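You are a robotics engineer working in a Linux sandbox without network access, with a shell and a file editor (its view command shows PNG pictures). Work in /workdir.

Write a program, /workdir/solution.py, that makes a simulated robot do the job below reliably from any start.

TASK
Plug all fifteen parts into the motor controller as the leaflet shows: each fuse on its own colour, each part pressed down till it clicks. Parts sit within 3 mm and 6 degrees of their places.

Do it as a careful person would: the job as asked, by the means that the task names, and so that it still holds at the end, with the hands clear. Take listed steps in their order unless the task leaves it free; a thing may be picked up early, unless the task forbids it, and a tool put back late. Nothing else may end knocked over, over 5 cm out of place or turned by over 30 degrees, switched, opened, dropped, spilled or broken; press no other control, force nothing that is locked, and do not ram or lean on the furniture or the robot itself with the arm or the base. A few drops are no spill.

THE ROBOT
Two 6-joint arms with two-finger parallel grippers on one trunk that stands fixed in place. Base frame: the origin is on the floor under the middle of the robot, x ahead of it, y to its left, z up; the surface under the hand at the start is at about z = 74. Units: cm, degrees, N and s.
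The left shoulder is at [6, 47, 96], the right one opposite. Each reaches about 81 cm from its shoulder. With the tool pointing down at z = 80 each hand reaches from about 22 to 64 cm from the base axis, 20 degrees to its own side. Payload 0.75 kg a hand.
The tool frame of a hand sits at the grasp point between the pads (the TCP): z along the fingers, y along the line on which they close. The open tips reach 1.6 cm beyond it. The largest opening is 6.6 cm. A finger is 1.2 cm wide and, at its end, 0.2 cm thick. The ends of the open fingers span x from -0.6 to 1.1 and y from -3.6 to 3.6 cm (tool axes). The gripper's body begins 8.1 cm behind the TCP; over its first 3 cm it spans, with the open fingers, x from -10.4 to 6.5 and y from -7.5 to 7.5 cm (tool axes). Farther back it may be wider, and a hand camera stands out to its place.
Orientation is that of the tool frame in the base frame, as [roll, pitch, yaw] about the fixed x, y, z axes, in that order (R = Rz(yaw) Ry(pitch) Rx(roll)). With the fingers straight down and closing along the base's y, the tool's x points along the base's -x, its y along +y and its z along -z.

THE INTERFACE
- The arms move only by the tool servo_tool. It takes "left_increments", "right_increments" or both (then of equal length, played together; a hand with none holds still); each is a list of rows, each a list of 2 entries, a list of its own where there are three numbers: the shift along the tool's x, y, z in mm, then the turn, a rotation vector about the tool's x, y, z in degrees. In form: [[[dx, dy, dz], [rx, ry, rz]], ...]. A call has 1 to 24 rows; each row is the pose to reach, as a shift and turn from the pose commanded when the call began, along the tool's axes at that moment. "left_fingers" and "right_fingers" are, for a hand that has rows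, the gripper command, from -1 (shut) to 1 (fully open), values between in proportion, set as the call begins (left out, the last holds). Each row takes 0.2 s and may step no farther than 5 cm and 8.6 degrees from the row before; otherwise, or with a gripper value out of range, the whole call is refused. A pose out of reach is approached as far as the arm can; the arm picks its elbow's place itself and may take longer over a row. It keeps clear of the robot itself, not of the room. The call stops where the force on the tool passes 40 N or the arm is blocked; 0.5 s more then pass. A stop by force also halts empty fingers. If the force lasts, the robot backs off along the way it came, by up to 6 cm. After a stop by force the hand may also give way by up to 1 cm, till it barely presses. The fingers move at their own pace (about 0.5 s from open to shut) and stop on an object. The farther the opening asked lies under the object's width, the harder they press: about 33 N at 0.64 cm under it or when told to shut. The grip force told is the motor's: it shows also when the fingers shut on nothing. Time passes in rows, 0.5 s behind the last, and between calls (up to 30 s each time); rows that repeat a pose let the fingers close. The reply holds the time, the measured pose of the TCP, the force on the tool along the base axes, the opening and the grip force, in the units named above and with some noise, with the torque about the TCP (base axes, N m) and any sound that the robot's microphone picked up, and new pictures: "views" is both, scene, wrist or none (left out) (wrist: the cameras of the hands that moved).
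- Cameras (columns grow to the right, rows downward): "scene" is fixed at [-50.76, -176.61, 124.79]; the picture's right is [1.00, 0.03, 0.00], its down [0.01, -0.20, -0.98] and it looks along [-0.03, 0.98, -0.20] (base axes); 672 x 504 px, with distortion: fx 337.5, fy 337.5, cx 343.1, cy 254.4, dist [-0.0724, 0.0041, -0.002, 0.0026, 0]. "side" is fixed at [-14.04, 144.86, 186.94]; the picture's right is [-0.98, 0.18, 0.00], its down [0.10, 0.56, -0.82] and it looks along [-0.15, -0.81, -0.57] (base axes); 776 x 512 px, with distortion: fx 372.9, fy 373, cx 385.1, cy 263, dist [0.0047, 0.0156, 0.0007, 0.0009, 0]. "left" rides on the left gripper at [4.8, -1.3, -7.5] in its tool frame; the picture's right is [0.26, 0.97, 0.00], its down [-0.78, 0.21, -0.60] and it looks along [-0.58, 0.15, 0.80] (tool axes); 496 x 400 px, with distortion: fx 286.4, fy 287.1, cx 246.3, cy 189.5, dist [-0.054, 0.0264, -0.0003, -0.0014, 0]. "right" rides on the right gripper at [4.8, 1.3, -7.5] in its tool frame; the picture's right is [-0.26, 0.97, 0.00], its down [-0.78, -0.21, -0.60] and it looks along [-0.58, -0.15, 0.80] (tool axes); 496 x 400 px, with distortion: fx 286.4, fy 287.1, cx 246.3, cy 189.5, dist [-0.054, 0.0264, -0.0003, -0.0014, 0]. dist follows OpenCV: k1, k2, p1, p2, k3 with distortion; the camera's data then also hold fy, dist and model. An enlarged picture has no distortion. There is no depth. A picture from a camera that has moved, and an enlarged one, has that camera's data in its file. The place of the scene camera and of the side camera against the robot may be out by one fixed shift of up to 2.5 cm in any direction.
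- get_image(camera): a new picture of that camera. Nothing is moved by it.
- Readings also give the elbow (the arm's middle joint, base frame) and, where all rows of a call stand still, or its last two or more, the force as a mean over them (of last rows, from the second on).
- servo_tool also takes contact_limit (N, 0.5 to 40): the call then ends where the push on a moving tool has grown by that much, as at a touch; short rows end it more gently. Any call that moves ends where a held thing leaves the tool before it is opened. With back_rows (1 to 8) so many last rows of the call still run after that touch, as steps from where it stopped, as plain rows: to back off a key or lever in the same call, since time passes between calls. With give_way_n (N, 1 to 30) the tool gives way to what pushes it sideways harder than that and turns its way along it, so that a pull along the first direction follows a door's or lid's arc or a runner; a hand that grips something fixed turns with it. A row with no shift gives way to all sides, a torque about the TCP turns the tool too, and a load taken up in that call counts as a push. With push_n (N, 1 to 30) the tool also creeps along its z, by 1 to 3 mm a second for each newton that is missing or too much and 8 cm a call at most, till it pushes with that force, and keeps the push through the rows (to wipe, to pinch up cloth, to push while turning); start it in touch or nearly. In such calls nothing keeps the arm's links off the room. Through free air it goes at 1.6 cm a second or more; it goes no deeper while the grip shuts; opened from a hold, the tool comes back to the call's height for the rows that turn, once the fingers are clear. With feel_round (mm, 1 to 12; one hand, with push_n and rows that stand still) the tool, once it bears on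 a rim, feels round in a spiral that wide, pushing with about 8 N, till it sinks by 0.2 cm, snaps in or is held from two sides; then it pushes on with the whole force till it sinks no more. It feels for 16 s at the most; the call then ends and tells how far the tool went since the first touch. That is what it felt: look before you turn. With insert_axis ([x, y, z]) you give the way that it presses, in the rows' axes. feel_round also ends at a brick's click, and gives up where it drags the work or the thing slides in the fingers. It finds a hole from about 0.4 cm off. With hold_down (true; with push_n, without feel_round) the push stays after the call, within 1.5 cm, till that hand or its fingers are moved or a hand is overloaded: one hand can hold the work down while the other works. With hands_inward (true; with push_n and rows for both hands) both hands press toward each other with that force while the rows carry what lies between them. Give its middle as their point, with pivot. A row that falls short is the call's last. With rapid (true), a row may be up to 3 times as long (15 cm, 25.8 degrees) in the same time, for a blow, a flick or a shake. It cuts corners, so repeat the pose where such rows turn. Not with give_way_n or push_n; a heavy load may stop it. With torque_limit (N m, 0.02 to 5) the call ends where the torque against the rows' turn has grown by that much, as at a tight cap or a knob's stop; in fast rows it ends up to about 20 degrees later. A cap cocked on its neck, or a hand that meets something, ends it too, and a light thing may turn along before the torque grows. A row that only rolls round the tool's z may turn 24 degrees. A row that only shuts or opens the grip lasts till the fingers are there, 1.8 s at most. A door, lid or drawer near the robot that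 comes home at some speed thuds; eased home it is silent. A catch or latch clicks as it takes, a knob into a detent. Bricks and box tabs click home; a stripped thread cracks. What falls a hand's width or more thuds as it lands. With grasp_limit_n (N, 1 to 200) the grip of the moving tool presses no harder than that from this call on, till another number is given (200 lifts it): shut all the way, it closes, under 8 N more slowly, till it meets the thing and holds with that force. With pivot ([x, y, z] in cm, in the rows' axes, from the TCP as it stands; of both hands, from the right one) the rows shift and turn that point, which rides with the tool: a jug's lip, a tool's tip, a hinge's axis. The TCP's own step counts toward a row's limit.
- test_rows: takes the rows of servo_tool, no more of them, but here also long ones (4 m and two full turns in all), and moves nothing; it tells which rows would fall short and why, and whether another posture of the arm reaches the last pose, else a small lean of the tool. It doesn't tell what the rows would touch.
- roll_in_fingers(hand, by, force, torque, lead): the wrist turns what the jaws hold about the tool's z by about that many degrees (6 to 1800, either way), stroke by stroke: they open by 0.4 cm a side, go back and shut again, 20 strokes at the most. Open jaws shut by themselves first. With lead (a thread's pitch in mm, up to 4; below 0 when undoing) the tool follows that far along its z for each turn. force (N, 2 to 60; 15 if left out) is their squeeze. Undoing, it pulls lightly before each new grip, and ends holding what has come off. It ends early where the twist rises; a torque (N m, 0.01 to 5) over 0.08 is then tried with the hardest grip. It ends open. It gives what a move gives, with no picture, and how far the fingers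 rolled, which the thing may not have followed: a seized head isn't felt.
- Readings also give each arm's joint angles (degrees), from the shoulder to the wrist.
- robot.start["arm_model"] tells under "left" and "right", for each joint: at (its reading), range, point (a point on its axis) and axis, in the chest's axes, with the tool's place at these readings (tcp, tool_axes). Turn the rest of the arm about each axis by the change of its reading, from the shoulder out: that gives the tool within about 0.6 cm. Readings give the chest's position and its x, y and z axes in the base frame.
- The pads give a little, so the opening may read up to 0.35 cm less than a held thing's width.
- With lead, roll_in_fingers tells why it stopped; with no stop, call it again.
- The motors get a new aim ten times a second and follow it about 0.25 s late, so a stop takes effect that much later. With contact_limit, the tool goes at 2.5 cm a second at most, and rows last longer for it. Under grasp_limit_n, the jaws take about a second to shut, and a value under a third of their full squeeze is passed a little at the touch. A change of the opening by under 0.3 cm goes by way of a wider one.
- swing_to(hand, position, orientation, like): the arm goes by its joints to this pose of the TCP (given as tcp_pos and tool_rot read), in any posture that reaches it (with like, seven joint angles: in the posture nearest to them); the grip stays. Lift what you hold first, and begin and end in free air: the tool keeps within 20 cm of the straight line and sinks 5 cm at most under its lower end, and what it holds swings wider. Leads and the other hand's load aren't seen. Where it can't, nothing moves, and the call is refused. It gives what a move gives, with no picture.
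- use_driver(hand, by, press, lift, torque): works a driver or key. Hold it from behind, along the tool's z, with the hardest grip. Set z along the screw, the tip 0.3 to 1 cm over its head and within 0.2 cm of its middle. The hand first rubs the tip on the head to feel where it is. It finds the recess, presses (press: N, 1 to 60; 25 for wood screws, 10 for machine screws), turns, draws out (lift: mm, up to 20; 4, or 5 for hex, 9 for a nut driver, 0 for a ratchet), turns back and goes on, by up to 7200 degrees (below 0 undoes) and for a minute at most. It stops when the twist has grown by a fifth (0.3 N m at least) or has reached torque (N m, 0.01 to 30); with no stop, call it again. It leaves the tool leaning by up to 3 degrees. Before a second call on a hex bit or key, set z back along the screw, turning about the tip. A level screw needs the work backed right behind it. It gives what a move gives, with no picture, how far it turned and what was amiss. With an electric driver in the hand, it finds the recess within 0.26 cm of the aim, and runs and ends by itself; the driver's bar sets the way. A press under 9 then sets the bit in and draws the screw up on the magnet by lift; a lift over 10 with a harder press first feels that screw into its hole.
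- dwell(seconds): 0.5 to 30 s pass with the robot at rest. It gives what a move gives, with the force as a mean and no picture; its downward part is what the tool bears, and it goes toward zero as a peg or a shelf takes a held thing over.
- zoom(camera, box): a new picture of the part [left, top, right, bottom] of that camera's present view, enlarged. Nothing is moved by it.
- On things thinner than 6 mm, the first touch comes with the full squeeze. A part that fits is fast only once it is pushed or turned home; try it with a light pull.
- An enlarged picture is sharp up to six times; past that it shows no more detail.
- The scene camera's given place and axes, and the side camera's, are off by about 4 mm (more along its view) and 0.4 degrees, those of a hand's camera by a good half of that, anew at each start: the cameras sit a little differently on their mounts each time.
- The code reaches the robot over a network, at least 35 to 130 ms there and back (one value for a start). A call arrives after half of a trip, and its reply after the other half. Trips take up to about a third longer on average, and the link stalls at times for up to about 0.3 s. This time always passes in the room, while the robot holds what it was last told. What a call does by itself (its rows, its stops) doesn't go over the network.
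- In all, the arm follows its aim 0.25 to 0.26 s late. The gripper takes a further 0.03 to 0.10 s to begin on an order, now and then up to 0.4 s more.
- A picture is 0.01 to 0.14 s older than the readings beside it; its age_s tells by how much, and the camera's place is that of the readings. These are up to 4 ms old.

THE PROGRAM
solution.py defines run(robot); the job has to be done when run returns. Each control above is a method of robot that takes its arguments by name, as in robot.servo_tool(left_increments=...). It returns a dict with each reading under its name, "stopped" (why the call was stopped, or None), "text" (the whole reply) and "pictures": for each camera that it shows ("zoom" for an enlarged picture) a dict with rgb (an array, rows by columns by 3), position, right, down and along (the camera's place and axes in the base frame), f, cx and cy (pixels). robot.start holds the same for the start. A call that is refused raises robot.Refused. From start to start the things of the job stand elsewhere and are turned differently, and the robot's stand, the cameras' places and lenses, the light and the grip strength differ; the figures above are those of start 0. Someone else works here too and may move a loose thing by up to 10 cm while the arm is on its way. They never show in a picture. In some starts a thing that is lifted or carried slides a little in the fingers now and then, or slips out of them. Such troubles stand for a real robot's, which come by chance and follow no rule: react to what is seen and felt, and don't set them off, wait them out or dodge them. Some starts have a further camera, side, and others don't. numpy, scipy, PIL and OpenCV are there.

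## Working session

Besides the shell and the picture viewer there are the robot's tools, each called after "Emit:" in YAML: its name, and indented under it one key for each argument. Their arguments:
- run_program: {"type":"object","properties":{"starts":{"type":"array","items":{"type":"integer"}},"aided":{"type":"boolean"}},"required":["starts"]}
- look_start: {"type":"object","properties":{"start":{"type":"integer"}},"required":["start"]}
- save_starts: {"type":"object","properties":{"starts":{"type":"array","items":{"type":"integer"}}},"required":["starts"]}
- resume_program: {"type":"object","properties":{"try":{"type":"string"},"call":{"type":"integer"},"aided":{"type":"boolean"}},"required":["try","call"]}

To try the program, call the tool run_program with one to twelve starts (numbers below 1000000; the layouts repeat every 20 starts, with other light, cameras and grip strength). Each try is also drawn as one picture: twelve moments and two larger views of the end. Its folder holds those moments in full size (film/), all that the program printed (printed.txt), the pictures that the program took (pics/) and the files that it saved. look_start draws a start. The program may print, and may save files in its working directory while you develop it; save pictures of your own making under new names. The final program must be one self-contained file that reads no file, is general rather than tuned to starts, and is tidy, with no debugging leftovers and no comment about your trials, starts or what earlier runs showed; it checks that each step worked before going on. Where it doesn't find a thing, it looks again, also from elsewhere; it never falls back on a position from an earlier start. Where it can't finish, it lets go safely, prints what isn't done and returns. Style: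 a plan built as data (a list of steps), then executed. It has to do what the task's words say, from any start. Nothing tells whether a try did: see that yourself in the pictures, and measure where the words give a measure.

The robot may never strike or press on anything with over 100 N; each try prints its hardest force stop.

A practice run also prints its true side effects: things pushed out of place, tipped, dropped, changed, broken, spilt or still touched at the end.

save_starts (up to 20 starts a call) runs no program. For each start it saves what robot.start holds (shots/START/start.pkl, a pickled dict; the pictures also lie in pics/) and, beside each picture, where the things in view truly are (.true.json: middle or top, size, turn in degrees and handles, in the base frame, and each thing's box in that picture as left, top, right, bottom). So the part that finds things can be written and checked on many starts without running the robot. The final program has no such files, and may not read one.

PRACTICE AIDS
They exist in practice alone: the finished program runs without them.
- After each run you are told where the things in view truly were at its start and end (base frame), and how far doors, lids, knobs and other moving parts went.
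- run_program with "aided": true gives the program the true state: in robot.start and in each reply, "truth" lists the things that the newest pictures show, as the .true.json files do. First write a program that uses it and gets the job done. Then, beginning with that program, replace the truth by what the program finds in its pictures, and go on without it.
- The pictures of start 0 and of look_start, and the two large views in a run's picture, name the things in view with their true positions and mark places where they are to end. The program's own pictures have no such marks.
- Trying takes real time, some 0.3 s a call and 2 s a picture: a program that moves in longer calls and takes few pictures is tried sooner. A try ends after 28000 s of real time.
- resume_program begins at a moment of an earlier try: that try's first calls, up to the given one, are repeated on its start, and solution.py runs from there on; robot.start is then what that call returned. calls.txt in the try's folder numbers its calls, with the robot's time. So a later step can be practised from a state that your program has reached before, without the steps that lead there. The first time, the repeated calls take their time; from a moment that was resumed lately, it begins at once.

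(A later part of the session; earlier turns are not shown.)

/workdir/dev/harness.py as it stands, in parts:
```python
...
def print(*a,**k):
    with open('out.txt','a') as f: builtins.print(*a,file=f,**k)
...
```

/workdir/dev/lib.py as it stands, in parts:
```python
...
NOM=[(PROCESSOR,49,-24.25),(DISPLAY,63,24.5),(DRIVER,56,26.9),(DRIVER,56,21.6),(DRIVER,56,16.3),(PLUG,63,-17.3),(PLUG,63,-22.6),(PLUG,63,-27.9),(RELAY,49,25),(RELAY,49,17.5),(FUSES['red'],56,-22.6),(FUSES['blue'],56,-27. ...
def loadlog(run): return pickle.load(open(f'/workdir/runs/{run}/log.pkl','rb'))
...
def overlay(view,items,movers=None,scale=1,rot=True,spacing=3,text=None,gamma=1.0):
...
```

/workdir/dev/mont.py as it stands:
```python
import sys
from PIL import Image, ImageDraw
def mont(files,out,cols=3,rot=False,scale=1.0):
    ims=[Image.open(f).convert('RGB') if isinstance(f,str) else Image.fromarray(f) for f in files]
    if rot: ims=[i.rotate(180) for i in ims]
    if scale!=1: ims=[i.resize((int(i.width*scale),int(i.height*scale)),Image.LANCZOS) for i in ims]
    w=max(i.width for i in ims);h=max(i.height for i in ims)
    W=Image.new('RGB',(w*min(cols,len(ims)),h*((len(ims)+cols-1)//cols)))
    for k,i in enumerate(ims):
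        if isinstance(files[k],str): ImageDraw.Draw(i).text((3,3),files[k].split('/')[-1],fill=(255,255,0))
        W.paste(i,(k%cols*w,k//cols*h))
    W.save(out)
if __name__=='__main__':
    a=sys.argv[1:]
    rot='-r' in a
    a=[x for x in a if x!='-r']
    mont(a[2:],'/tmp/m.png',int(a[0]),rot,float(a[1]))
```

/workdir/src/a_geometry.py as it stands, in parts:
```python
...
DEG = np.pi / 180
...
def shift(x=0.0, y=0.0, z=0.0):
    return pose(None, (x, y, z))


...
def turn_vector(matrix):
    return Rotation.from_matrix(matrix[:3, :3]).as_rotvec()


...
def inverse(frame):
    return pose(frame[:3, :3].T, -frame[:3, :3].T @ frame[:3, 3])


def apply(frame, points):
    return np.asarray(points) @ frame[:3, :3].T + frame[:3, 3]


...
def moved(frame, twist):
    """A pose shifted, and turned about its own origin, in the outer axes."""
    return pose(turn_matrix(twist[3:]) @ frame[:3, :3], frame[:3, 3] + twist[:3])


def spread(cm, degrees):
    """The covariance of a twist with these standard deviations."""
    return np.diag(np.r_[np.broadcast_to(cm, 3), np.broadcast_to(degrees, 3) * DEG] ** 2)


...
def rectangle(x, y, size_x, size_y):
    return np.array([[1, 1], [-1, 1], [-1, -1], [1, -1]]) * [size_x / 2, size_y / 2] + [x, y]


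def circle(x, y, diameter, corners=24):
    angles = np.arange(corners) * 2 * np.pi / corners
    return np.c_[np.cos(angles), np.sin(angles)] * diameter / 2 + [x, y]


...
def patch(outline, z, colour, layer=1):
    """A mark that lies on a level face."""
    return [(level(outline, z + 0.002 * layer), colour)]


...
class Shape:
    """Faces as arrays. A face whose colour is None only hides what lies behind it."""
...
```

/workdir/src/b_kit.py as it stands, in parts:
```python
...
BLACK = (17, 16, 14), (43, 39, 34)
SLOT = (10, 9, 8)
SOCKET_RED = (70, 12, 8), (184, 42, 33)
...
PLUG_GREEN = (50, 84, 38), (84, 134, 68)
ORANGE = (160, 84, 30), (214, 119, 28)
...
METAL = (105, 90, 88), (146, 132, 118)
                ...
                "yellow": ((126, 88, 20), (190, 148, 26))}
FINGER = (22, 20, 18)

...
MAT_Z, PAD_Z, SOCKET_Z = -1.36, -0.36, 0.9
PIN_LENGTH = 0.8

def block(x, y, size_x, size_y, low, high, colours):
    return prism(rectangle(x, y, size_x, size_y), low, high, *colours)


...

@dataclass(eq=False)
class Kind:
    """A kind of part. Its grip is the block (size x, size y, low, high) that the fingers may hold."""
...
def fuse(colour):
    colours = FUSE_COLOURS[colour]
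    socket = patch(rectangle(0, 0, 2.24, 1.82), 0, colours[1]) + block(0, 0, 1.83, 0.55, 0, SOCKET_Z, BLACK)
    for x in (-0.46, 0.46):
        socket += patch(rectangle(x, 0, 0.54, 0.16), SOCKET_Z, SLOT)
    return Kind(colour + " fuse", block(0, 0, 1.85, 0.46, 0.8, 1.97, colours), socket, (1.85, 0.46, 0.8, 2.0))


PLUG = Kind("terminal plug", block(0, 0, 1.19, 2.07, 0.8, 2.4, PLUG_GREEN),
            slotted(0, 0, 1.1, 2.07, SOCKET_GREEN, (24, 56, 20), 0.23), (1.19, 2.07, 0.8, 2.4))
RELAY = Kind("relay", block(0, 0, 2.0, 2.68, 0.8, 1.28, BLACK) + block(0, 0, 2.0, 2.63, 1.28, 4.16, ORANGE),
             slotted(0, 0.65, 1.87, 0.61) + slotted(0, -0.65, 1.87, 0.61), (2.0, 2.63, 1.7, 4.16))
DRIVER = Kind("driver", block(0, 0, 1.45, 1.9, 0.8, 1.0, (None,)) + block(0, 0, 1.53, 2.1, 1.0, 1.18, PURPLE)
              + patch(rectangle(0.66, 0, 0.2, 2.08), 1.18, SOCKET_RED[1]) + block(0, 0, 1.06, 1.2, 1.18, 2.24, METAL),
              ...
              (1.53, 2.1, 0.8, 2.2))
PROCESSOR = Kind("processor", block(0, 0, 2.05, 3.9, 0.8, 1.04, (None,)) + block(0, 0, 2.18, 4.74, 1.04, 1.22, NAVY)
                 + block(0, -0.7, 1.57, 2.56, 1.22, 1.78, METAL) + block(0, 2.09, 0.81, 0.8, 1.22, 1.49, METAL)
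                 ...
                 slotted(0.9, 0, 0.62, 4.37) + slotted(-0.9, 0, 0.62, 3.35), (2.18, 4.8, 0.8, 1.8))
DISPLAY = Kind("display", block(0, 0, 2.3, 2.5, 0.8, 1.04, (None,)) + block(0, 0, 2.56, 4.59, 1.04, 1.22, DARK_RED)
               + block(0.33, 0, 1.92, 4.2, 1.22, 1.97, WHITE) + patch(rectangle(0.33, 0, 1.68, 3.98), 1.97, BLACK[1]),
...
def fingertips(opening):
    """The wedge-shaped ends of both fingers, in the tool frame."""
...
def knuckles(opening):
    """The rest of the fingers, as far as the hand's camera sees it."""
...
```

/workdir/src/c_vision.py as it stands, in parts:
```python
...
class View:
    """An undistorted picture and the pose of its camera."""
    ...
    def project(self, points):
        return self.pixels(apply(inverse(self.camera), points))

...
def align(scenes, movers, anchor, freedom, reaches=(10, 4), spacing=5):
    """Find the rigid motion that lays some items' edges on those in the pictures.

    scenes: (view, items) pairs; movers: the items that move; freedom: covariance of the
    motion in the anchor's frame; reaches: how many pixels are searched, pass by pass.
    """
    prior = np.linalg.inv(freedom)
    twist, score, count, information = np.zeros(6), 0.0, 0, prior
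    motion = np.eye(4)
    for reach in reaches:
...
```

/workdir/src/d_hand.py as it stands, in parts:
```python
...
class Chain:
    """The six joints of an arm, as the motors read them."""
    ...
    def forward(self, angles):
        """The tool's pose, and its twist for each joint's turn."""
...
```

Emit:
run_program:
  starts: [1,2,3,4]

```text
start 1: the program ran to its end; ended at 169 s after 169 calls; force stops 0; side effects: none; picture: runs/011_start1/film.png
truly, at the start (base frame, cm): processor module middle [49.0, -24.3, 76.1], turned -90.0 degrees; display module middle [63.0, 24.5, 76.2], turned -90.0 degrees; terminal plug middle [63.0, -17.3, 76.5], turned -90.0 degrees; terminal plug middle [63.0, -22.6, 76.5], turned -90.0 degrees; terminal plug middle [63.0, -27.9, 76.5], turned -90.0 degrees; plug-in relay middle [49.0, 25.0, 77.3], turned -90.0 degrees; plug-in relay middle [49.0, 17.5, 77.3], turned -90.0 degrees; encoder knob middle [63.0, 17.0, 76.8], turned -90.0 degrees; encoder knob middle [49.0, -17.3, 76.8], turned -90.0 degrees; cup carrier middle [52.5, 59.5, 76.9], turned -90.0 degrees; red patch lead middle [44.8, -58.8, 74.3]; cup practice board middle [56.0, 61.0, 75.5], turned -90.0 degrees; red patch plug middle [54.9, -63.3, 74.6], turned -90.0 degrees; small black lid middle [47.5, 44.7, 75.8], turned -90.0 degrees; carrier handle middle [66.5, 59.5, 81.1], turned -90.0 degrees; red patch plug middle [54.9, -54.3, 74.6], turned -90.0 degrees
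truly, at the end (base frame, cm): processor module middle [49.0, -24.3, 76.1], turned -90.0 degrees; display module middle [63.0, 24.5, 76.2], turned -90.0 degrees; terminal plug middle [63.0, -17.3, 76.5], turned -90.0 degrees; terminal plug middle [63.0, -22.6, 76.5], turned -90.0 degrees; terminal plug middle [63.0, -27.9, 76.5], turned -90.0 degrees; plug-in relay middle [49.0, 25.0, 77.3], turned -90.0 degrees; plug-in relay middle [49.0, 17.5, 77.3], turned -90.0 degrees; red fuse middle [56.0, -22.6, 76.2], turned -90.0 degrees; yellow fuse middle [56.0, -17.3, 76.2], turned -90.0 degrees; encoder knob middle [63.0, 17.0, 76.8], turned -90.0 degrees; encoder knob middle [49.0, -17.3, 76.8], turned -90.0 degrees; controller main board middle [55.0, -0.5, 76.7], turned -90.0 degrees; controller kit board middle [56.0, -0.5, 75.0], turned -90.0 degrees; controller leaflet middle [82.8, 4.9, 87.3], turned -90.0 degrees; black patch plug middle [54.9, -39.8, 74.6], turned -90.0 degrees; cup carrier middle [52.5, 59.5, 76.9], turned -90.0 degrees
calls 170 real 164 cpu 2

start 2: the program ran to its end; ended at 172 s after 169 calls; force stops 0; side effects: none; picture: runs/011_start2/film.png
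truly, at the start (base frame, cm): processor module middle [49.0, -24.3, 76.1], turned -90.0 degrees; display module middle [63.0, 24.5, 76.2], turned -90.0 degrees; terminal plug middle [63.0, -17.3, 76.5], turned -90.0 degrees; terminal plug middle [63.0, -22.6, 76.5], turned -90.0 degrees; terminal plug middle [63.0, -27.9, 76.5], turned -90.0 degrees; plug-in relay middle [49.0, 25.0, 77.3], turned -90.0 degrees; plug-in relay middle [49.0, 17.5, 77.3], turned -90.0 degrees; red fuse middle [56.0, -22.6, 76.2], turned -90.0 degrees; blue fuse middle [56.0, -27.9, 76.2], turned -90.0 degrees; yellow fuse middle [56.0, -17.3, 76.2], turned -90.0 degrees; encoder knob middle [63.0, 17.0, 76.8], turned -90.0 degrees; encoder knob middle [49.0, -17.3, 76.8], turned -90.0 degrees; cup carrier middle [52.5, 59.5, 76.9], turned -90.0 degrees; cup practice board middle [56.0, 61.0, 75.5], turned -90.0 degrees; carrier handle middle [66.5, 59.5, 81.1], turned -90.0 degrees; small black lid middle [47.5, 44.7, 75.8], turned -90.0 degrees
truly, at the end (base frame, cm): processor module middle [49.0, -24.3, 76.1], turned -90.0 degrees; display module middle [63.0, 24.5, 76.2], turned -90.0 degrees; terminal plug middle [63.0, -17.3, 76.5], turned -90.0 degrees; terminal plug middle [63.0, -22.6, 76.5], turned -90.0 degrees; terminal plug middle [63.0, -27.9, 76.5], turned -90.0 degrees; plug-in relay middle [49.0, 25.0, 77.3], turned -90.0 degrees; plug-in relay middle [49.0, 17.5, 77.3], turned -90.0 degrees; red fuse middle [56.0, -22.6, 76.2], turned -90.0 degrees; yellow fuse middle [56.0, -17.3, 76.2], turned -90.0 degrees; encoder knob middle [63.0, 17.0, 76.8], turned -90.0 degrees; controller main board middle [55.0, -0.5, 76.7], turned -90.0 degrees; controller kit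 board middle [56.0, -0.5, 75.0], turned -90.0 degrees; cup carrier middle [52.5, 59.5, 76.9], turned -90.0 degrees; cup practice board middle [56.0, 61.0, 75.5], turned -90.0 degrees; black patch plug middle [54.9, -39.8, 74.6], turned -90.0 degrees; carrier handle middle [66.5, 59.5, 81.1], turned -90.0 degrees
calls 170 real 163 cpu 2

start 3: the program ran to its end; ended at 169 s after 169 calls; force stops 0; side effects: none; picture: runs/011_start3/film.png
truly, at the start (base frame, cm): processor module middle [49.0, -24.3, 76.1], turned -90.0 degrees; display module middle [63.0, 24.5, 76.2], turned -90.0 degrees; driver module middle [56.0, 26.9, 76.4], turned -90.0 degrees; driver module middle [56.0, 21.6, 76.4], turned -90.0 degrees; driver module middle [56.0, 16.3, 76.4], turned -90.0 degrees; terminal plug middle [63.0, -17.3, 76.5], turned -90.0 degrees; terminal plug middle [63.0, -22.6, 76.5], turned -90.0 degrees; terminal plug middle [63.0, -27.9, 76.5], turned -90.0 degrees; plug-in relay middle [49.0, 25.0, 77.3], turned -90.0 degrees; plug-in relay middle [49.0, 17.5, 77.3], turned -90.0 degrees; red fuse middle [56.0, -22.6, 76.2], turned -90.0 degrees; blue fuse middle [56.0, -27.9, 76.2], turned -90.0 degrees; yellow fuse middle [56.0, -17.3, 76.2], turned -90.0 degrees; encoder knob middle [63.0, 17.0, 76.8], turned -90.0 degrees; encoder knob middle [49.0, -17.3, 76.8], turned -90.0 degrees; controller main board middle [55.0, -0.5, 76.7], turned -90.0 degrees
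truly, at the end (base frame, cm): processor module middle [49.0, -24.3, 76.1], turned -90.0 degrees; display module middle [63.0, 24.5, 76.2], turned -90.0 degrees; driver module middle [56.0, 26.9, 76.4], turned -90.0 degrees; driver module middle [56.0, 21.6, 76.4], turned -90.0 degrees; driver module middle [56.0, 16.3, 76.4], turned -90.0 degrees; terminal plug middle [63.0, -17.3, 76.5], turned -90.0 degrees; terminal plug middle [63.0, -22.6, 76.5], turned -90.0 degrees; terminal plug middle [63.0, -27.9, 76.5], turned -90.0 degrees; plug-in relay middle [49.0, 25.0, 77.3], turned -90.0 degrees; plug-in relay middle [49.0, 17.5, 77.3], turned -90.0 degrees; red fuse middle [56.0, -22.6, 76.2], turned -90.0 degrees; yellow fuse middle [56.0, -17.3, 76.2], turned -90.0 degrees; encoder knob middle [63.0, 17.0, 76.8], turned -90.0 degrees; encoder knob middle [49.0, -17.3, 76.8], turned -90.0 degrees; controller main board middle [55.0, -0.5, 76.7], turned -90.0 degrees; controller kit board middle [56.0, -0.5, 75.0], turned -90.0 degrees
calls 170 real 157 cpu 2

start 4: the program ran to its end; ended at 166 s after 169 calls; force stops 0; side effects: none; picture: runs/011_start4/film.png
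truly, at the start (base frame, cm): processor module middle [49.0, -24.3, 76.1], turned -90.0 degrees; display module middle [63.0, 24.5, 76.2], turned -90.0 degrees; driver module middle [56.0, 26.9, 76.4], turned -90.0 degrees; driver module middle [56.0, 21.6, 76.4], turned -90.0 degrees; driver module middle [56.0, 16.3, 76.4], turned -90.0 degrees; terminal plug middle [63.0, -17.3, 76.5], turned -90.0 degrees; terminal plug middle [63.0, -22.6, 76.5], turned -90.0 degrees; terminal plug middle [63.0, -27.9, 76.5], turned -90.0 degrees; plug-in relay middle [49.0, 25.0, 77.3], turned -90.0 degrees; plug-in relay middle [49.0, 17.5, 77.3], turned -90.0 degrees; red fuse middle [56.0, -22.6, 76.2], turned -90.0 degrees; blue fuse middle [56.0, -27.9, 76.2], turned -90.0 degrees; yellow fuse middle [56.0, -17.3, 76.2], turned -90.0 degrees; encoder knob middle [63.0, 17.0, 76.8], turned -90.0 degrees; encoder knob middle [49.0, -17.3, 76.8], turned -90.0 degrees; controller main board middle [55.0, -0.5, 76.7], turned -90.0 degrees
truly, at the end (base frame, cm): processor module middle [49.0, -24.3, 76.1], turned -90.0 degrees; display module middle [63.0, 24.5, 76.2], turned -90.0 degrees; driver module middle [56.0, 26.9, 76.4], turned -90.0 degrees; driver module middle [56.0, 21.6, 76.4], turned -90.0 degrees; driver module middle [56.0, 16.3, 76.4], turned -90.0 degrees; terminal plug middle [63.0, -17.3, 76.5], turned -90.0 degrees; terminal plug middle [63.0, -22.6, 76.5], turned -90.0 degrees; terminal plug middle [63.0, -27.9, 76.5], turned -90.0 degrees; plug-in relay middle [49.0, 25.0, 77.3], turned -90.0 degrees; plug-in relay middle [49.0, 17.5, 77.3], turned -90.0 degrees; yellow fuse middle [56.0, -17.3, 76.2], turned -90.0 degrees; encoder knob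 middle [63.0, 17.0, 76.8], turned -90.0 degrees; encoder knob middle [49.0, -17.3, 76.8], turned -90.0 degrees; controller main board middle [55.0, -0.5, 76.7], turned -90.0 degrees; controller kit board middle [56.0, -0.5, 75.0], turned -90.0 degrees; small black lid middle [46.8, 35.4, 75.8], turned -90.0 degrees
calls 170 real 162 cpu 2
```

```bash
cd /workdir && python3 -c "import matplotlib; print(matplotlib.__version__)"; cat > dev/plot.py <<'E'
import numpy as np, cv2
COLS=[(220,30,30),(20,150,20),(30,60,230),(220,140,0),(170,30,190),(0,160,170),(0,0,0),(130,130,130)]
def plot(series,title='',w=520,h=300,x=None,dots=True):
    im=np.full((h,w,3),255,np.uint8); S=[np.asarray(s,float) for s in series]
    lo=min(np.nanmin(s) for s in S); hi=max(np.nanmax(s) for s in S); hi+=1e-6
    step=10**np.floor(np.log10((hi-lo)/2.5)); step*= 1 if (hi-lo)/step<9 else 2 if (hi-lo)/step<18 else 5
    Y=lambda v:(h-12-(v-lo)/(hi-lo)*(h-32))
    for g in np.arange(np.ceil(lo/step),hi/step+1e-9)*step:
        cv2.line(im,(36,int(Y(g))),(w,int(Y(g))),(220,220,220)); cv2.putText(im,f'{g:.3g}',(0,int(Y(g))+4),0,.35,(0,0,0))
    for s,c in zip(S,COLS):
        xs=np.arange(len(s)) if x is None else np.asarray(x,float); X=40+(xs-xs.min())/(np.ptp(xs)+1e-9)*(w-48)
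        P=np.c_[X,Y(s)][~np.isnan(s)].astype(np.int32); cv2.polylines(im,[P],False,c,1,cv2.LINE_AA)
        if dots:
            for p in P: cv2.circle(im,tuple(int(v) for v in p),1,c,-1)
    cv2.putText(im,title,(40,12),0,.42,(0,0,0)); return im
E
echo "from plot import plot" >> dev/lib.py
cat > /tmp/a.py <<'E'
exec(open('/workdir/dev/lib.py').read())
ims=[]
for n in (1,2,3,4):
    L,N=loadlog(f'011_start{n}'); ch=Chain(L[0][2],'right')
    for tag in dict.fromkeys(k['tag'] for k in N):
        K=[k for k in N if k['tag']==tag]
        if tag=='home': continue
        P=np.array([k['tool'][:3,3] for k in K]); C=np.array([k['C'][:3,3] for k in K]); 
        if tag=='peck': print(n,'peck mean',(P-C).mean(0),'sd mm',(P-C).std(0)*10,'q',(np.array([k['q']-k['qc'] for k in K])/DEG).mean(0),(np.array([k['q']-k['qc'] for k in K])/DEG).std(0)); continue
        ims.append(plot(list((P-C[0]).T*10)+list((C-C[0]).T*10),f'{n} {tag} read xyz rgb, cmd o/p/c (mm)'))
print(N[0]['qc']/DEG); print(ch.forward(N[0]['qc'])[1][:3]*DEG*10)
mont(ims,'/tmp/m.png',3)
E
python3 /tmp/a.py
```

```text
1 peck mean [-0.15 -0.09 -0.56] sd mm [0.65 0.7  0.84] q [ 0.06  0.61 -0.29  0.28  0.61 -0.04] [0.07 0.16 0.27 0.1  0.14 0.15]
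2 peck mean [-0.23 -0.12 -0.55] sd mm [0.52 0.88 0.74] q [ 0.03  0.37  0.1   0.44  0.37 -0.38] [0.07 0.15 0.26 0.08 0.15 0.15]
3 peck mean [-0.15 -0.1  -0.52] sd mm [0.57 0.74 0.52] q [-0.04  0.42 -0.03  0.54  0.27 -0.5 ] [0.08 0.07 0.1  0.04 0.06 0.07]
4 peck mean [-0.17 -0.14 -0.53] sd mm [0.59 0.75 0.54] q [ 0.01  0.38  0.1   0.27  0.3  -0.06] [0.08 0.1  0.19 0.07 0.12 0.14]
[ 46.85  44.99  65.79 -33.67  48.93  64.77]
[[ -6.81  -1.19  -3.22  -1.95  -1.22  -0.  ]
 [  8.38  -1.27  -3.44   1.12  -3.15  -0.  ]
 [  0.   -10.7   -6.26  -1.36  -0.85  -0.  ]]Traceback (most recent call last):
  File "<string>", line 1, in <module>
    import matplotlib; print(matplotlib.__version__)
    ^^^^^^^^^^^^^^^^^
ModuleNotFoundError: No module named 'matplotlib'
```

View /tmp/m.png

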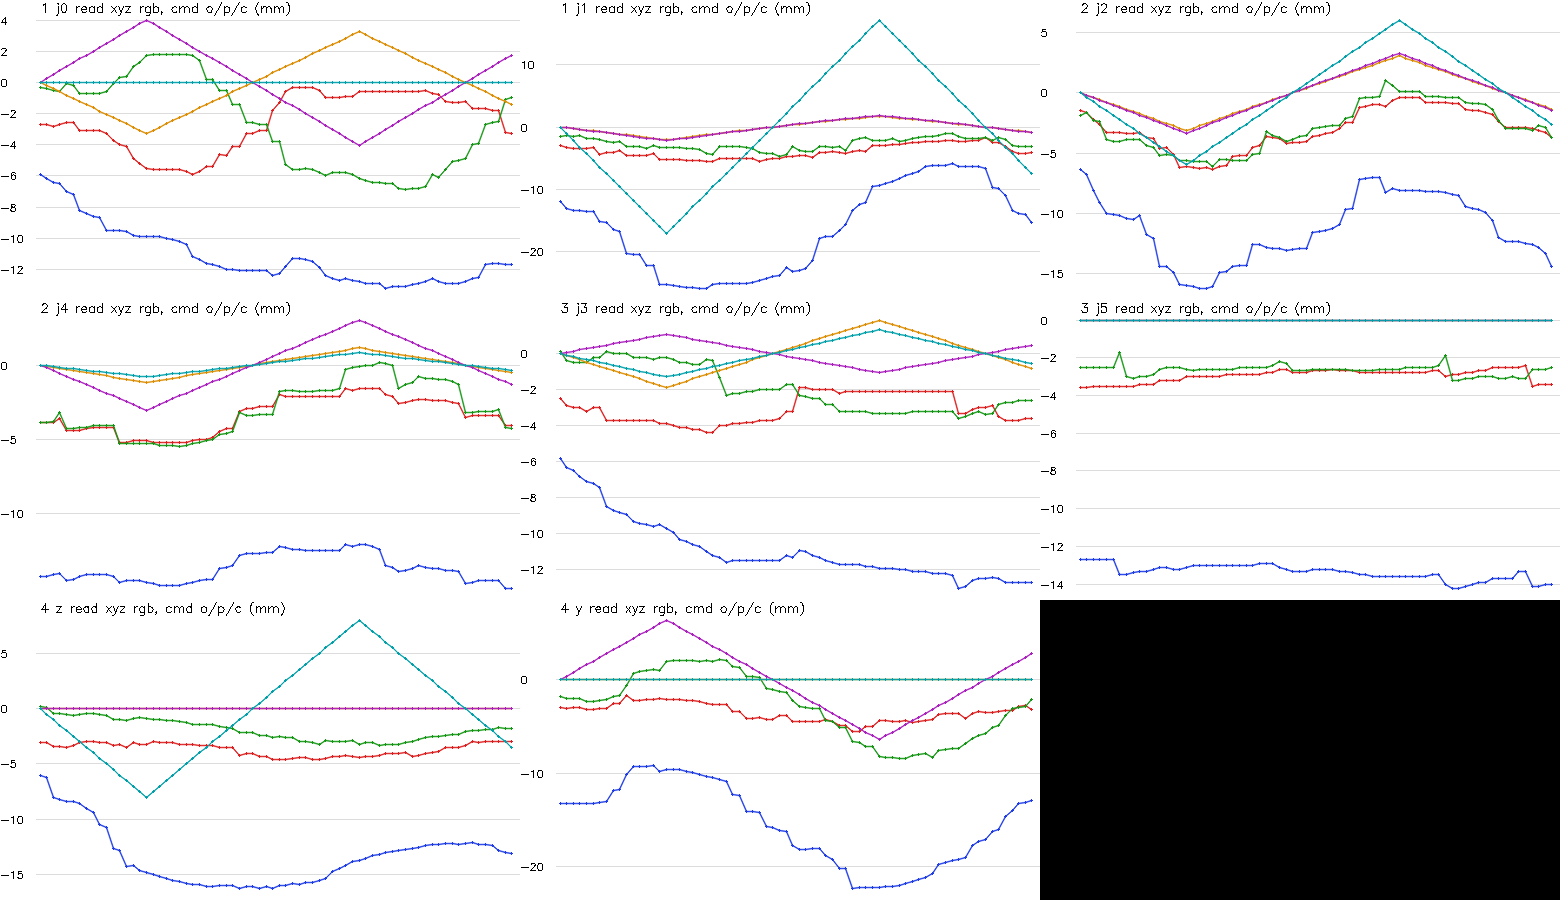

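```bash
cd /workdir && grep -E "free|touch" runs/010_start1/out.txt | cut -c1-150 | head -20; cat > /tmp/a.py <<'E'
exec(open('/workdir/dev/lib.py').read())
ims=[]
for n,tag in ((1,'j0'),(2,'j4'),(3,'j3'),(3,'j5')):
    L,N=loadlog(f'011_start{n}'); ch=Chain(L[0][2],'right')
    K=[k for k in N if k['tag']==tag]; R=[L[k['call']][2] for k in K]
    q=np.array([r['right_joint angles'] for r in R])[:,ch.used]; qc=np.array([k['qc'] for k in K])/DEG
    ims.append(plot(list((q-qc[0]).T),f'{tag} q-qc0 r g b o p c'))
    tau=[]
    for r,k in zip(R,K):
        T,J=ch.forward(k['q']); d=-T[:3,2]*18; Jw=np.vstack([(J[:3]+np.cross(J[3:].T,d).T)/100,J[3:]])
        tau.append(Jw.T@np.r_[r['right_wrist_force'],r['right_wrist_torque']])
    ims.append(plot(list(np.array(tau).T),'tau'))
    ims.append(plot(list(np.array([turn_vector(k['tool']@inverse(K[0]['C'])) for k in K]).T/DEG),'rot'))
mont(ims,'/tmp/m.png',3)
print(R[5]['text']); print(np.diff([r['t'] for r in R]))
E
python3 /tmp/a.py
```

```text
16 free1 left t 18.7 [ 4.23 19.32  3.97] [-0.18  0.02  2.51  0.26  0.37 -0.02] F [-0.4, -0.9, 4.3] op 0.0 14.9 q [ 35.  47.  73. -34.  39.  49.]
17 free1 left t 19.5 [ 4.23 19.33  3.94] [-0.18  0.03  2.48  0.27  0.39 -0.01] F [0.0, 0.3, 2.7] op 0.0 15.6 q [ 35.  47.  73. -34.  39.  49.]
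18 free1 left t 20.3 [ 4.22 19.34  3.92] [-0.19  0.04  2.46  0.28  0.42 -0.01] F [-0.9, -0.1, 2.9] op 0.0 15.2 q [ 35.  47.  73. -34.  39.  49.]
19 free1 left t 21.1 [ 4.21 19.35  3.89] [-0.2   0.05  2.42  0.31  0.45  0.  ] F [-1.3, -0.1, 3.4] op 0.0 15.3 q [ 35.  47.  73. -34.  39.  49.]
20 free1 left t 21.8 [ 4.19 19.36  3.88] [-0.22  0.06  2.41  0.33  0.47 -0.01] F [-0.1, 0.7, 3.0] op 0.0 15.6 q [ 35.  47.  73. -34.  39.  49.]
21 free1 left t 22.6 [ 4.18 19.37  3.86] [-0.23  0.07  2.39  0.34  0.5  -0.  ] F [-0.7, 0.4, 4.2] op 0.0 15.4 q [ 35.  47.  73. -34.  39.  49.]
22 free1 left t 23.4 [ 4.17 19.37  3.84] [-0.24  0.07  2.37  0.36  0.52 -0.01] F [-1.2, 0.5, 3.9] op 0.0 15.1 q [ 35.  47.  73. -34.  39.  49.]
23 free1 left t 24.2 [ 4.18 19.4   3.81] [-0.23  0.1   2.34  0.37  0.53  0.02] F [-1.3, 0.6, 3.3] op 0.0 15.3 q [ 35.  47.  73. -34.  39.  49.]
24 free1 left t 24.9 [ 4.17 19.41  3.79] [-0.24  0.11  2.32  0.39  0.56  0.02] F [-0.1, 0.2, 2.9] op 0.0 15.2 q [ 35.  47.  73. -34.  39.  49.]
25 free1 left t 25.7 [ 4.16 19.41  3.77] [-0.25  0.11  2.3   0.4   0.58  0.02] F [-1.5, 1.1, 3.1] op 0.0 15.3 q [ 35.  47.  73. -34.  39.  49.]
26 free6 left t 27.5 [ 4.15 19.41  3.75] [-0.26  0.11  2.28  0.41  0.59 -0.  ] F [-0.9, 0.8, 2.1] op 0.0 15.1 q [ 35.  47.  73. -34.  39.  49.]
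27 free6 left t 29.2 [ 4.13 19.42  3.71] [-0.28  0.12  2.24  0.44  0.64  0.  ] F [-0.8, 1.5, 2.0] op 0.0 14.9 q [ 35.  47.  73. -34.  39.  49.]
28 free6 left t 31.0 [ 4.1  19.43  3.66] [-0.31  0.13  2.19  0.48  0.71  0.01] F [-1.5, 1.2, 2.1] op 0.0 15.3 q [ 35.  47.  73. -34.  39.  49.]
29 free6 left t 32.8 [ 4.08 19.44  3.62] [-0.33  0.14  2.15  0.51  0.75  0.01] F [-0.4, 0.3, 2.7] op 0.0 14.9 q [ 35.  47.  73. -34.  39.  49.]
30 free6 left t 34.6 [ 4.08 19.46  3.6 ] [-0.33  0.16  2.13  0.53  0.77  0.03] F [-1.0, 1.3, 2.4] op 0.0 15.2 q [ 35.  47.  73. -34.  39.  49.]
31 touch left t 35.8 [ 4.14 19.5   1.66] [-0.26  0.2   0.19  0.44  0.65  0.31] F [-0.7, 0.0, 5.1] op 0.0 14.9 q [ 35.  49.  73. -36.  37.  52.]
t: 67.7
left_tcp_pos: [34.07, 8.98, 102.57]
left_tool_rot: [179.4, -0.5, 179.7]
left_wrist_force: [0.6, -0.1, 0.4]
left_wrist_torque: [-0.02, 0.0, 0.04]
left_opening: 6.6
left_grip_force: 0.0
left_joint angles: [53.5, 23.9, 0.0, 63.2, 0.1, 93.7, 53.2]
left_elbow: [16.39, 32.89, 121.0]
right_tcp_pos: [53.65, -8.25, 84.73]
right_tool_rot: [-179.0, 33.7, -179.6]
right_wrist_force: [-1.8, -2.0, 0.5]
right_wrist_torque: [-0.11, 0.03, -0.03]
right_opening: 6.6
right_grip_force: 0.1
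right_joint angles: [46.9, 45.9, 0.0, 66.2, -33.2, 49.1, 64.6]
right_elbow: [23.6, -28.31, 112.59]
right joints allow a turn about the tool's z of: [110.0, -240.0]
chest position: [-0.0, 0.02, 96.0]
chest axes: [[1.0, 0.0, 0.0], [0.0, 1.0, 0.0], [0.0, 0.0, 1.0]]
[0.7 0.8 0.8 0.8 0.8 0.8 0.8 0.8 0.8 0.8 0.8 0.7 0.8 0.8 0.8 0.8 0.8 0.8 0.8 0.8 0.8 0.8 0.8 0.7 0.8 0.8 0.8 0.8 0.8 0.8 0.8 0.8 0.8 0.8 0.7 0.8 0.8 0.8 0.8 0.8 0.8 0.8 0.8 0.8 0.7 0.9 0.7 0.8 0.8
 0.8 0.8 0.8 0.8 0.8 0.8 0.8 0.8 0.8 0.8 0.7 0.8 0.8 0.8 0.8 0.8 0.8 0.8 0.8 0.8 0.8 0.7]
```

View /tmp/m.png

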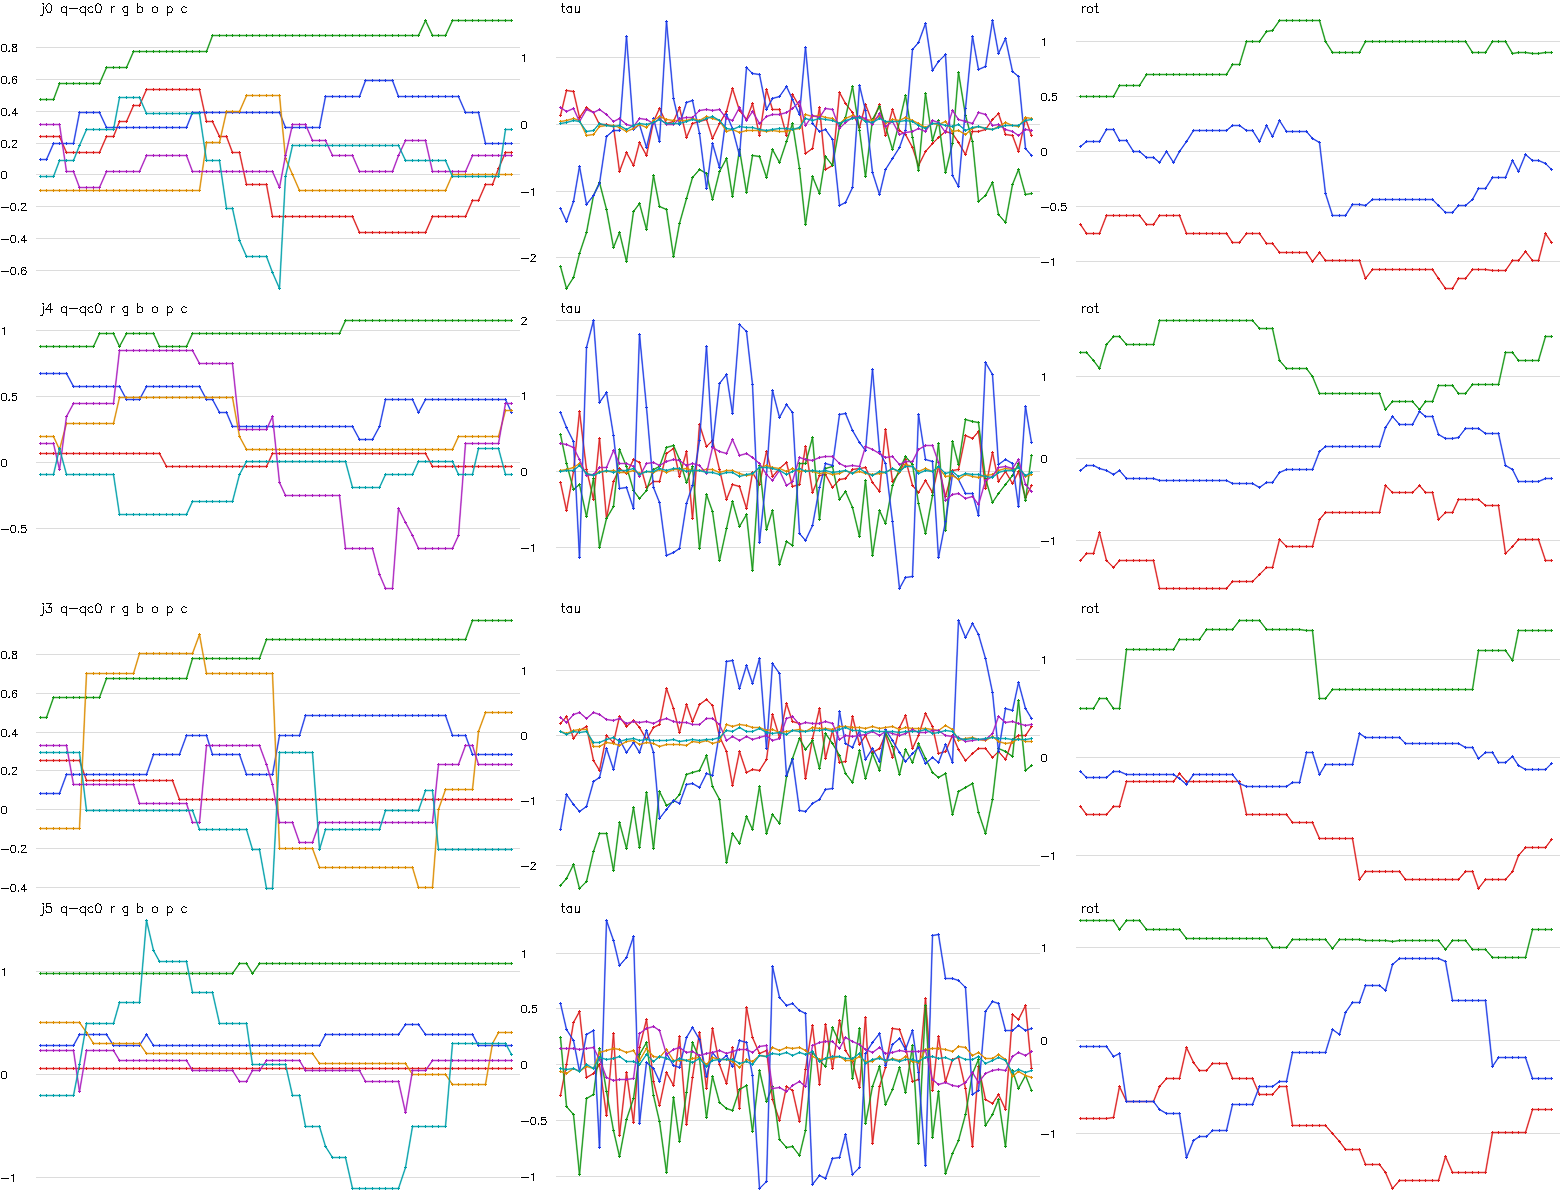

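```bash
cd /workdir && python3 - <<'E'
import re
s=open('src/b_kit.py').read()
s=s.replace('FINGER = (22, 20, 18)','GOLD = (150, 110, 40), (190, 145, 55)\nFINGER = (22, 20, 18)')
s=s.replace('''@dataclass(eq=False)
class Kind:''','''def header(x, count, colours=BLACK):
    """A row of pins under a module."""
    faces = block(x, 0, 0.25, count * PIN_PITCH, PIN_LENGTH, 1.04, colours)
    for y in (np.arange(count) - (count - 1) / 2) * PIN_PITCH:
        faces += block(x, y, 0.07, 0.07, 0, PIN_LENGTH, GOLD)[:4]
    return faces


@dataclass(eq=False)
class Kind:''')
s=s.replace('PIN_LENGTH = 0.8','PIN_LENGTH, PIN_PITCH = 0.8, 0.254')
s=s.replace('''    for x in (-0.46, 0.46):
        socket += patch(rectangle(x, 0, 0.54, 0.16), SOCKET_Z, SLOT)
    return Kind(colour + " fuse", block(0, 0, 1.85, 0.46, 0.8, 1.97, colours), socket, (1.85, 0.46, 0.8, 2.0))''','''    faces = block(0, 0, 1.85, 0.46, 0.8, 1.8, colours) + block(0, 0, 1.9, 0.52, 1.8, 2.0, colours)
    for x in (-0.46, 0.46):
        faces += block(x, 0, 0.52, 0.07, 0, PIN_LENGTH, METAL)
        socket += patch(rectangle(x, 0, 0.54, 0.16), SOCKET_Z, SLOT)
    return Kind(colour + " fuse", faces, socket, (1.85, 0.46, 0.8, 2.0))''')
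s=s.replace('block(0, 0, 1.19, 2.07, 0.8, 2.4, PLUG_GREEN),','block(0, 0, 1.19, 2.07, 0.8, 2.4, PLUG_GREEN) + block(0, 0, 0.58, 1.55, 0, 0.8, PLUG_GREEN),')
s=s.replace('block(0, 0, 2.0, 2.63, 1.28, 4.16, ORANGE),','block(0, 0, 2.0, 2.63, 1.28, 4.16, ORANGE)\n             + block(0, 0.65, 1.4, 0.1, 0, 0.8, METAL) + block(0, -0.65, 1.4, 0.1, 0, 0.8, METAL),')
s=s.replace('block(0, 0, 1.45, 1.9, 0.8, 1.0, (None,))','header(0.635, 8, SOCKET_RED) + header(-0.635, 6)')
s=s.replace('block(0, 0, 2.05, 3.9, 0.8, 1.04, (None,))','header(0.9, 16) + header(-0.9, 12)')
s=s.replace('block(0, 0, 2.3, 2.5, 0.8, 1.04, (None,))','header(1.03, 10) + header(-1.03, 6)')
open('src/b_kit.py','w').write(s)
E
cat > /tmp/u.py <<'E'
exec(open('/workdir/dev/lib.py').read())
ims=[]
BD=Shape(patch(rectangle(0, 0, 400, 400)[::-1], 60, (215, 205, 195)))
rng=np.random.default_rng(0)
for n,calls in ((1,(39,41)),(2,(39,41,81)),(3,(35,37,75,77)),(4,(35,37,67))):
    L,N=loadlog(f'009_start{n}')
    for k in N:
        if k['what']=='under' and k['call'] in calls:
            v=View(L[k['call']][2]['pictures']['zoom'],k['camera']); kind=NOM[k['part']][0]; T=k['holder']; P=T@k['inhand']
            F=lambda T:[(fingertips(k['opening']),T),(knuckles(k['opening']),T),(BD,v.camera)]
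            f=align([(v,[(kind.shape,P)]+F(T))],[0,1,2],P,spread(.4,1),(40,20,8),4); T=f.motion@T; P=f.motion@P
            best=None
            for i in range(12):
                P1=moved(P@shift(0,0,1.2),np.r_[rng.normal(0,.1,3),T[:3,1]*rng.normal(0,8)*DEG])@shift(0,0,-1.2)
                f=align([(v,[(kind.shape,P1)]+F(T))],[0],P1@shift(0,0,1.2),spread(.3,5),(20,8,4),3)
                if best is None or f.score>best[0]: best=(f.score,f.motion@P1)
            P=best[1]; im=overlay(v,[(kind.shape,P)]+F(T),[0,1],2,rot=False,gamma=.7); c=(v.project(apply(P,[0,0,1.2]))*2).astype(int); c=np.clip(c,[260,200],[992-260,788-200])
            im=np.ascontiguousarray(im[c[1]-200:c[1]+200,c[0]-260:c[0]+260][::-1,::-1]); cv2.putText(im,f'{best[0]:.2f}',(4,16),0,.55,(0,0,255),1); ims.append(im)
mont(ims,'/tmp/m.png',3)
E
python3 /tmp/u.py
```

```text
(no output)
```

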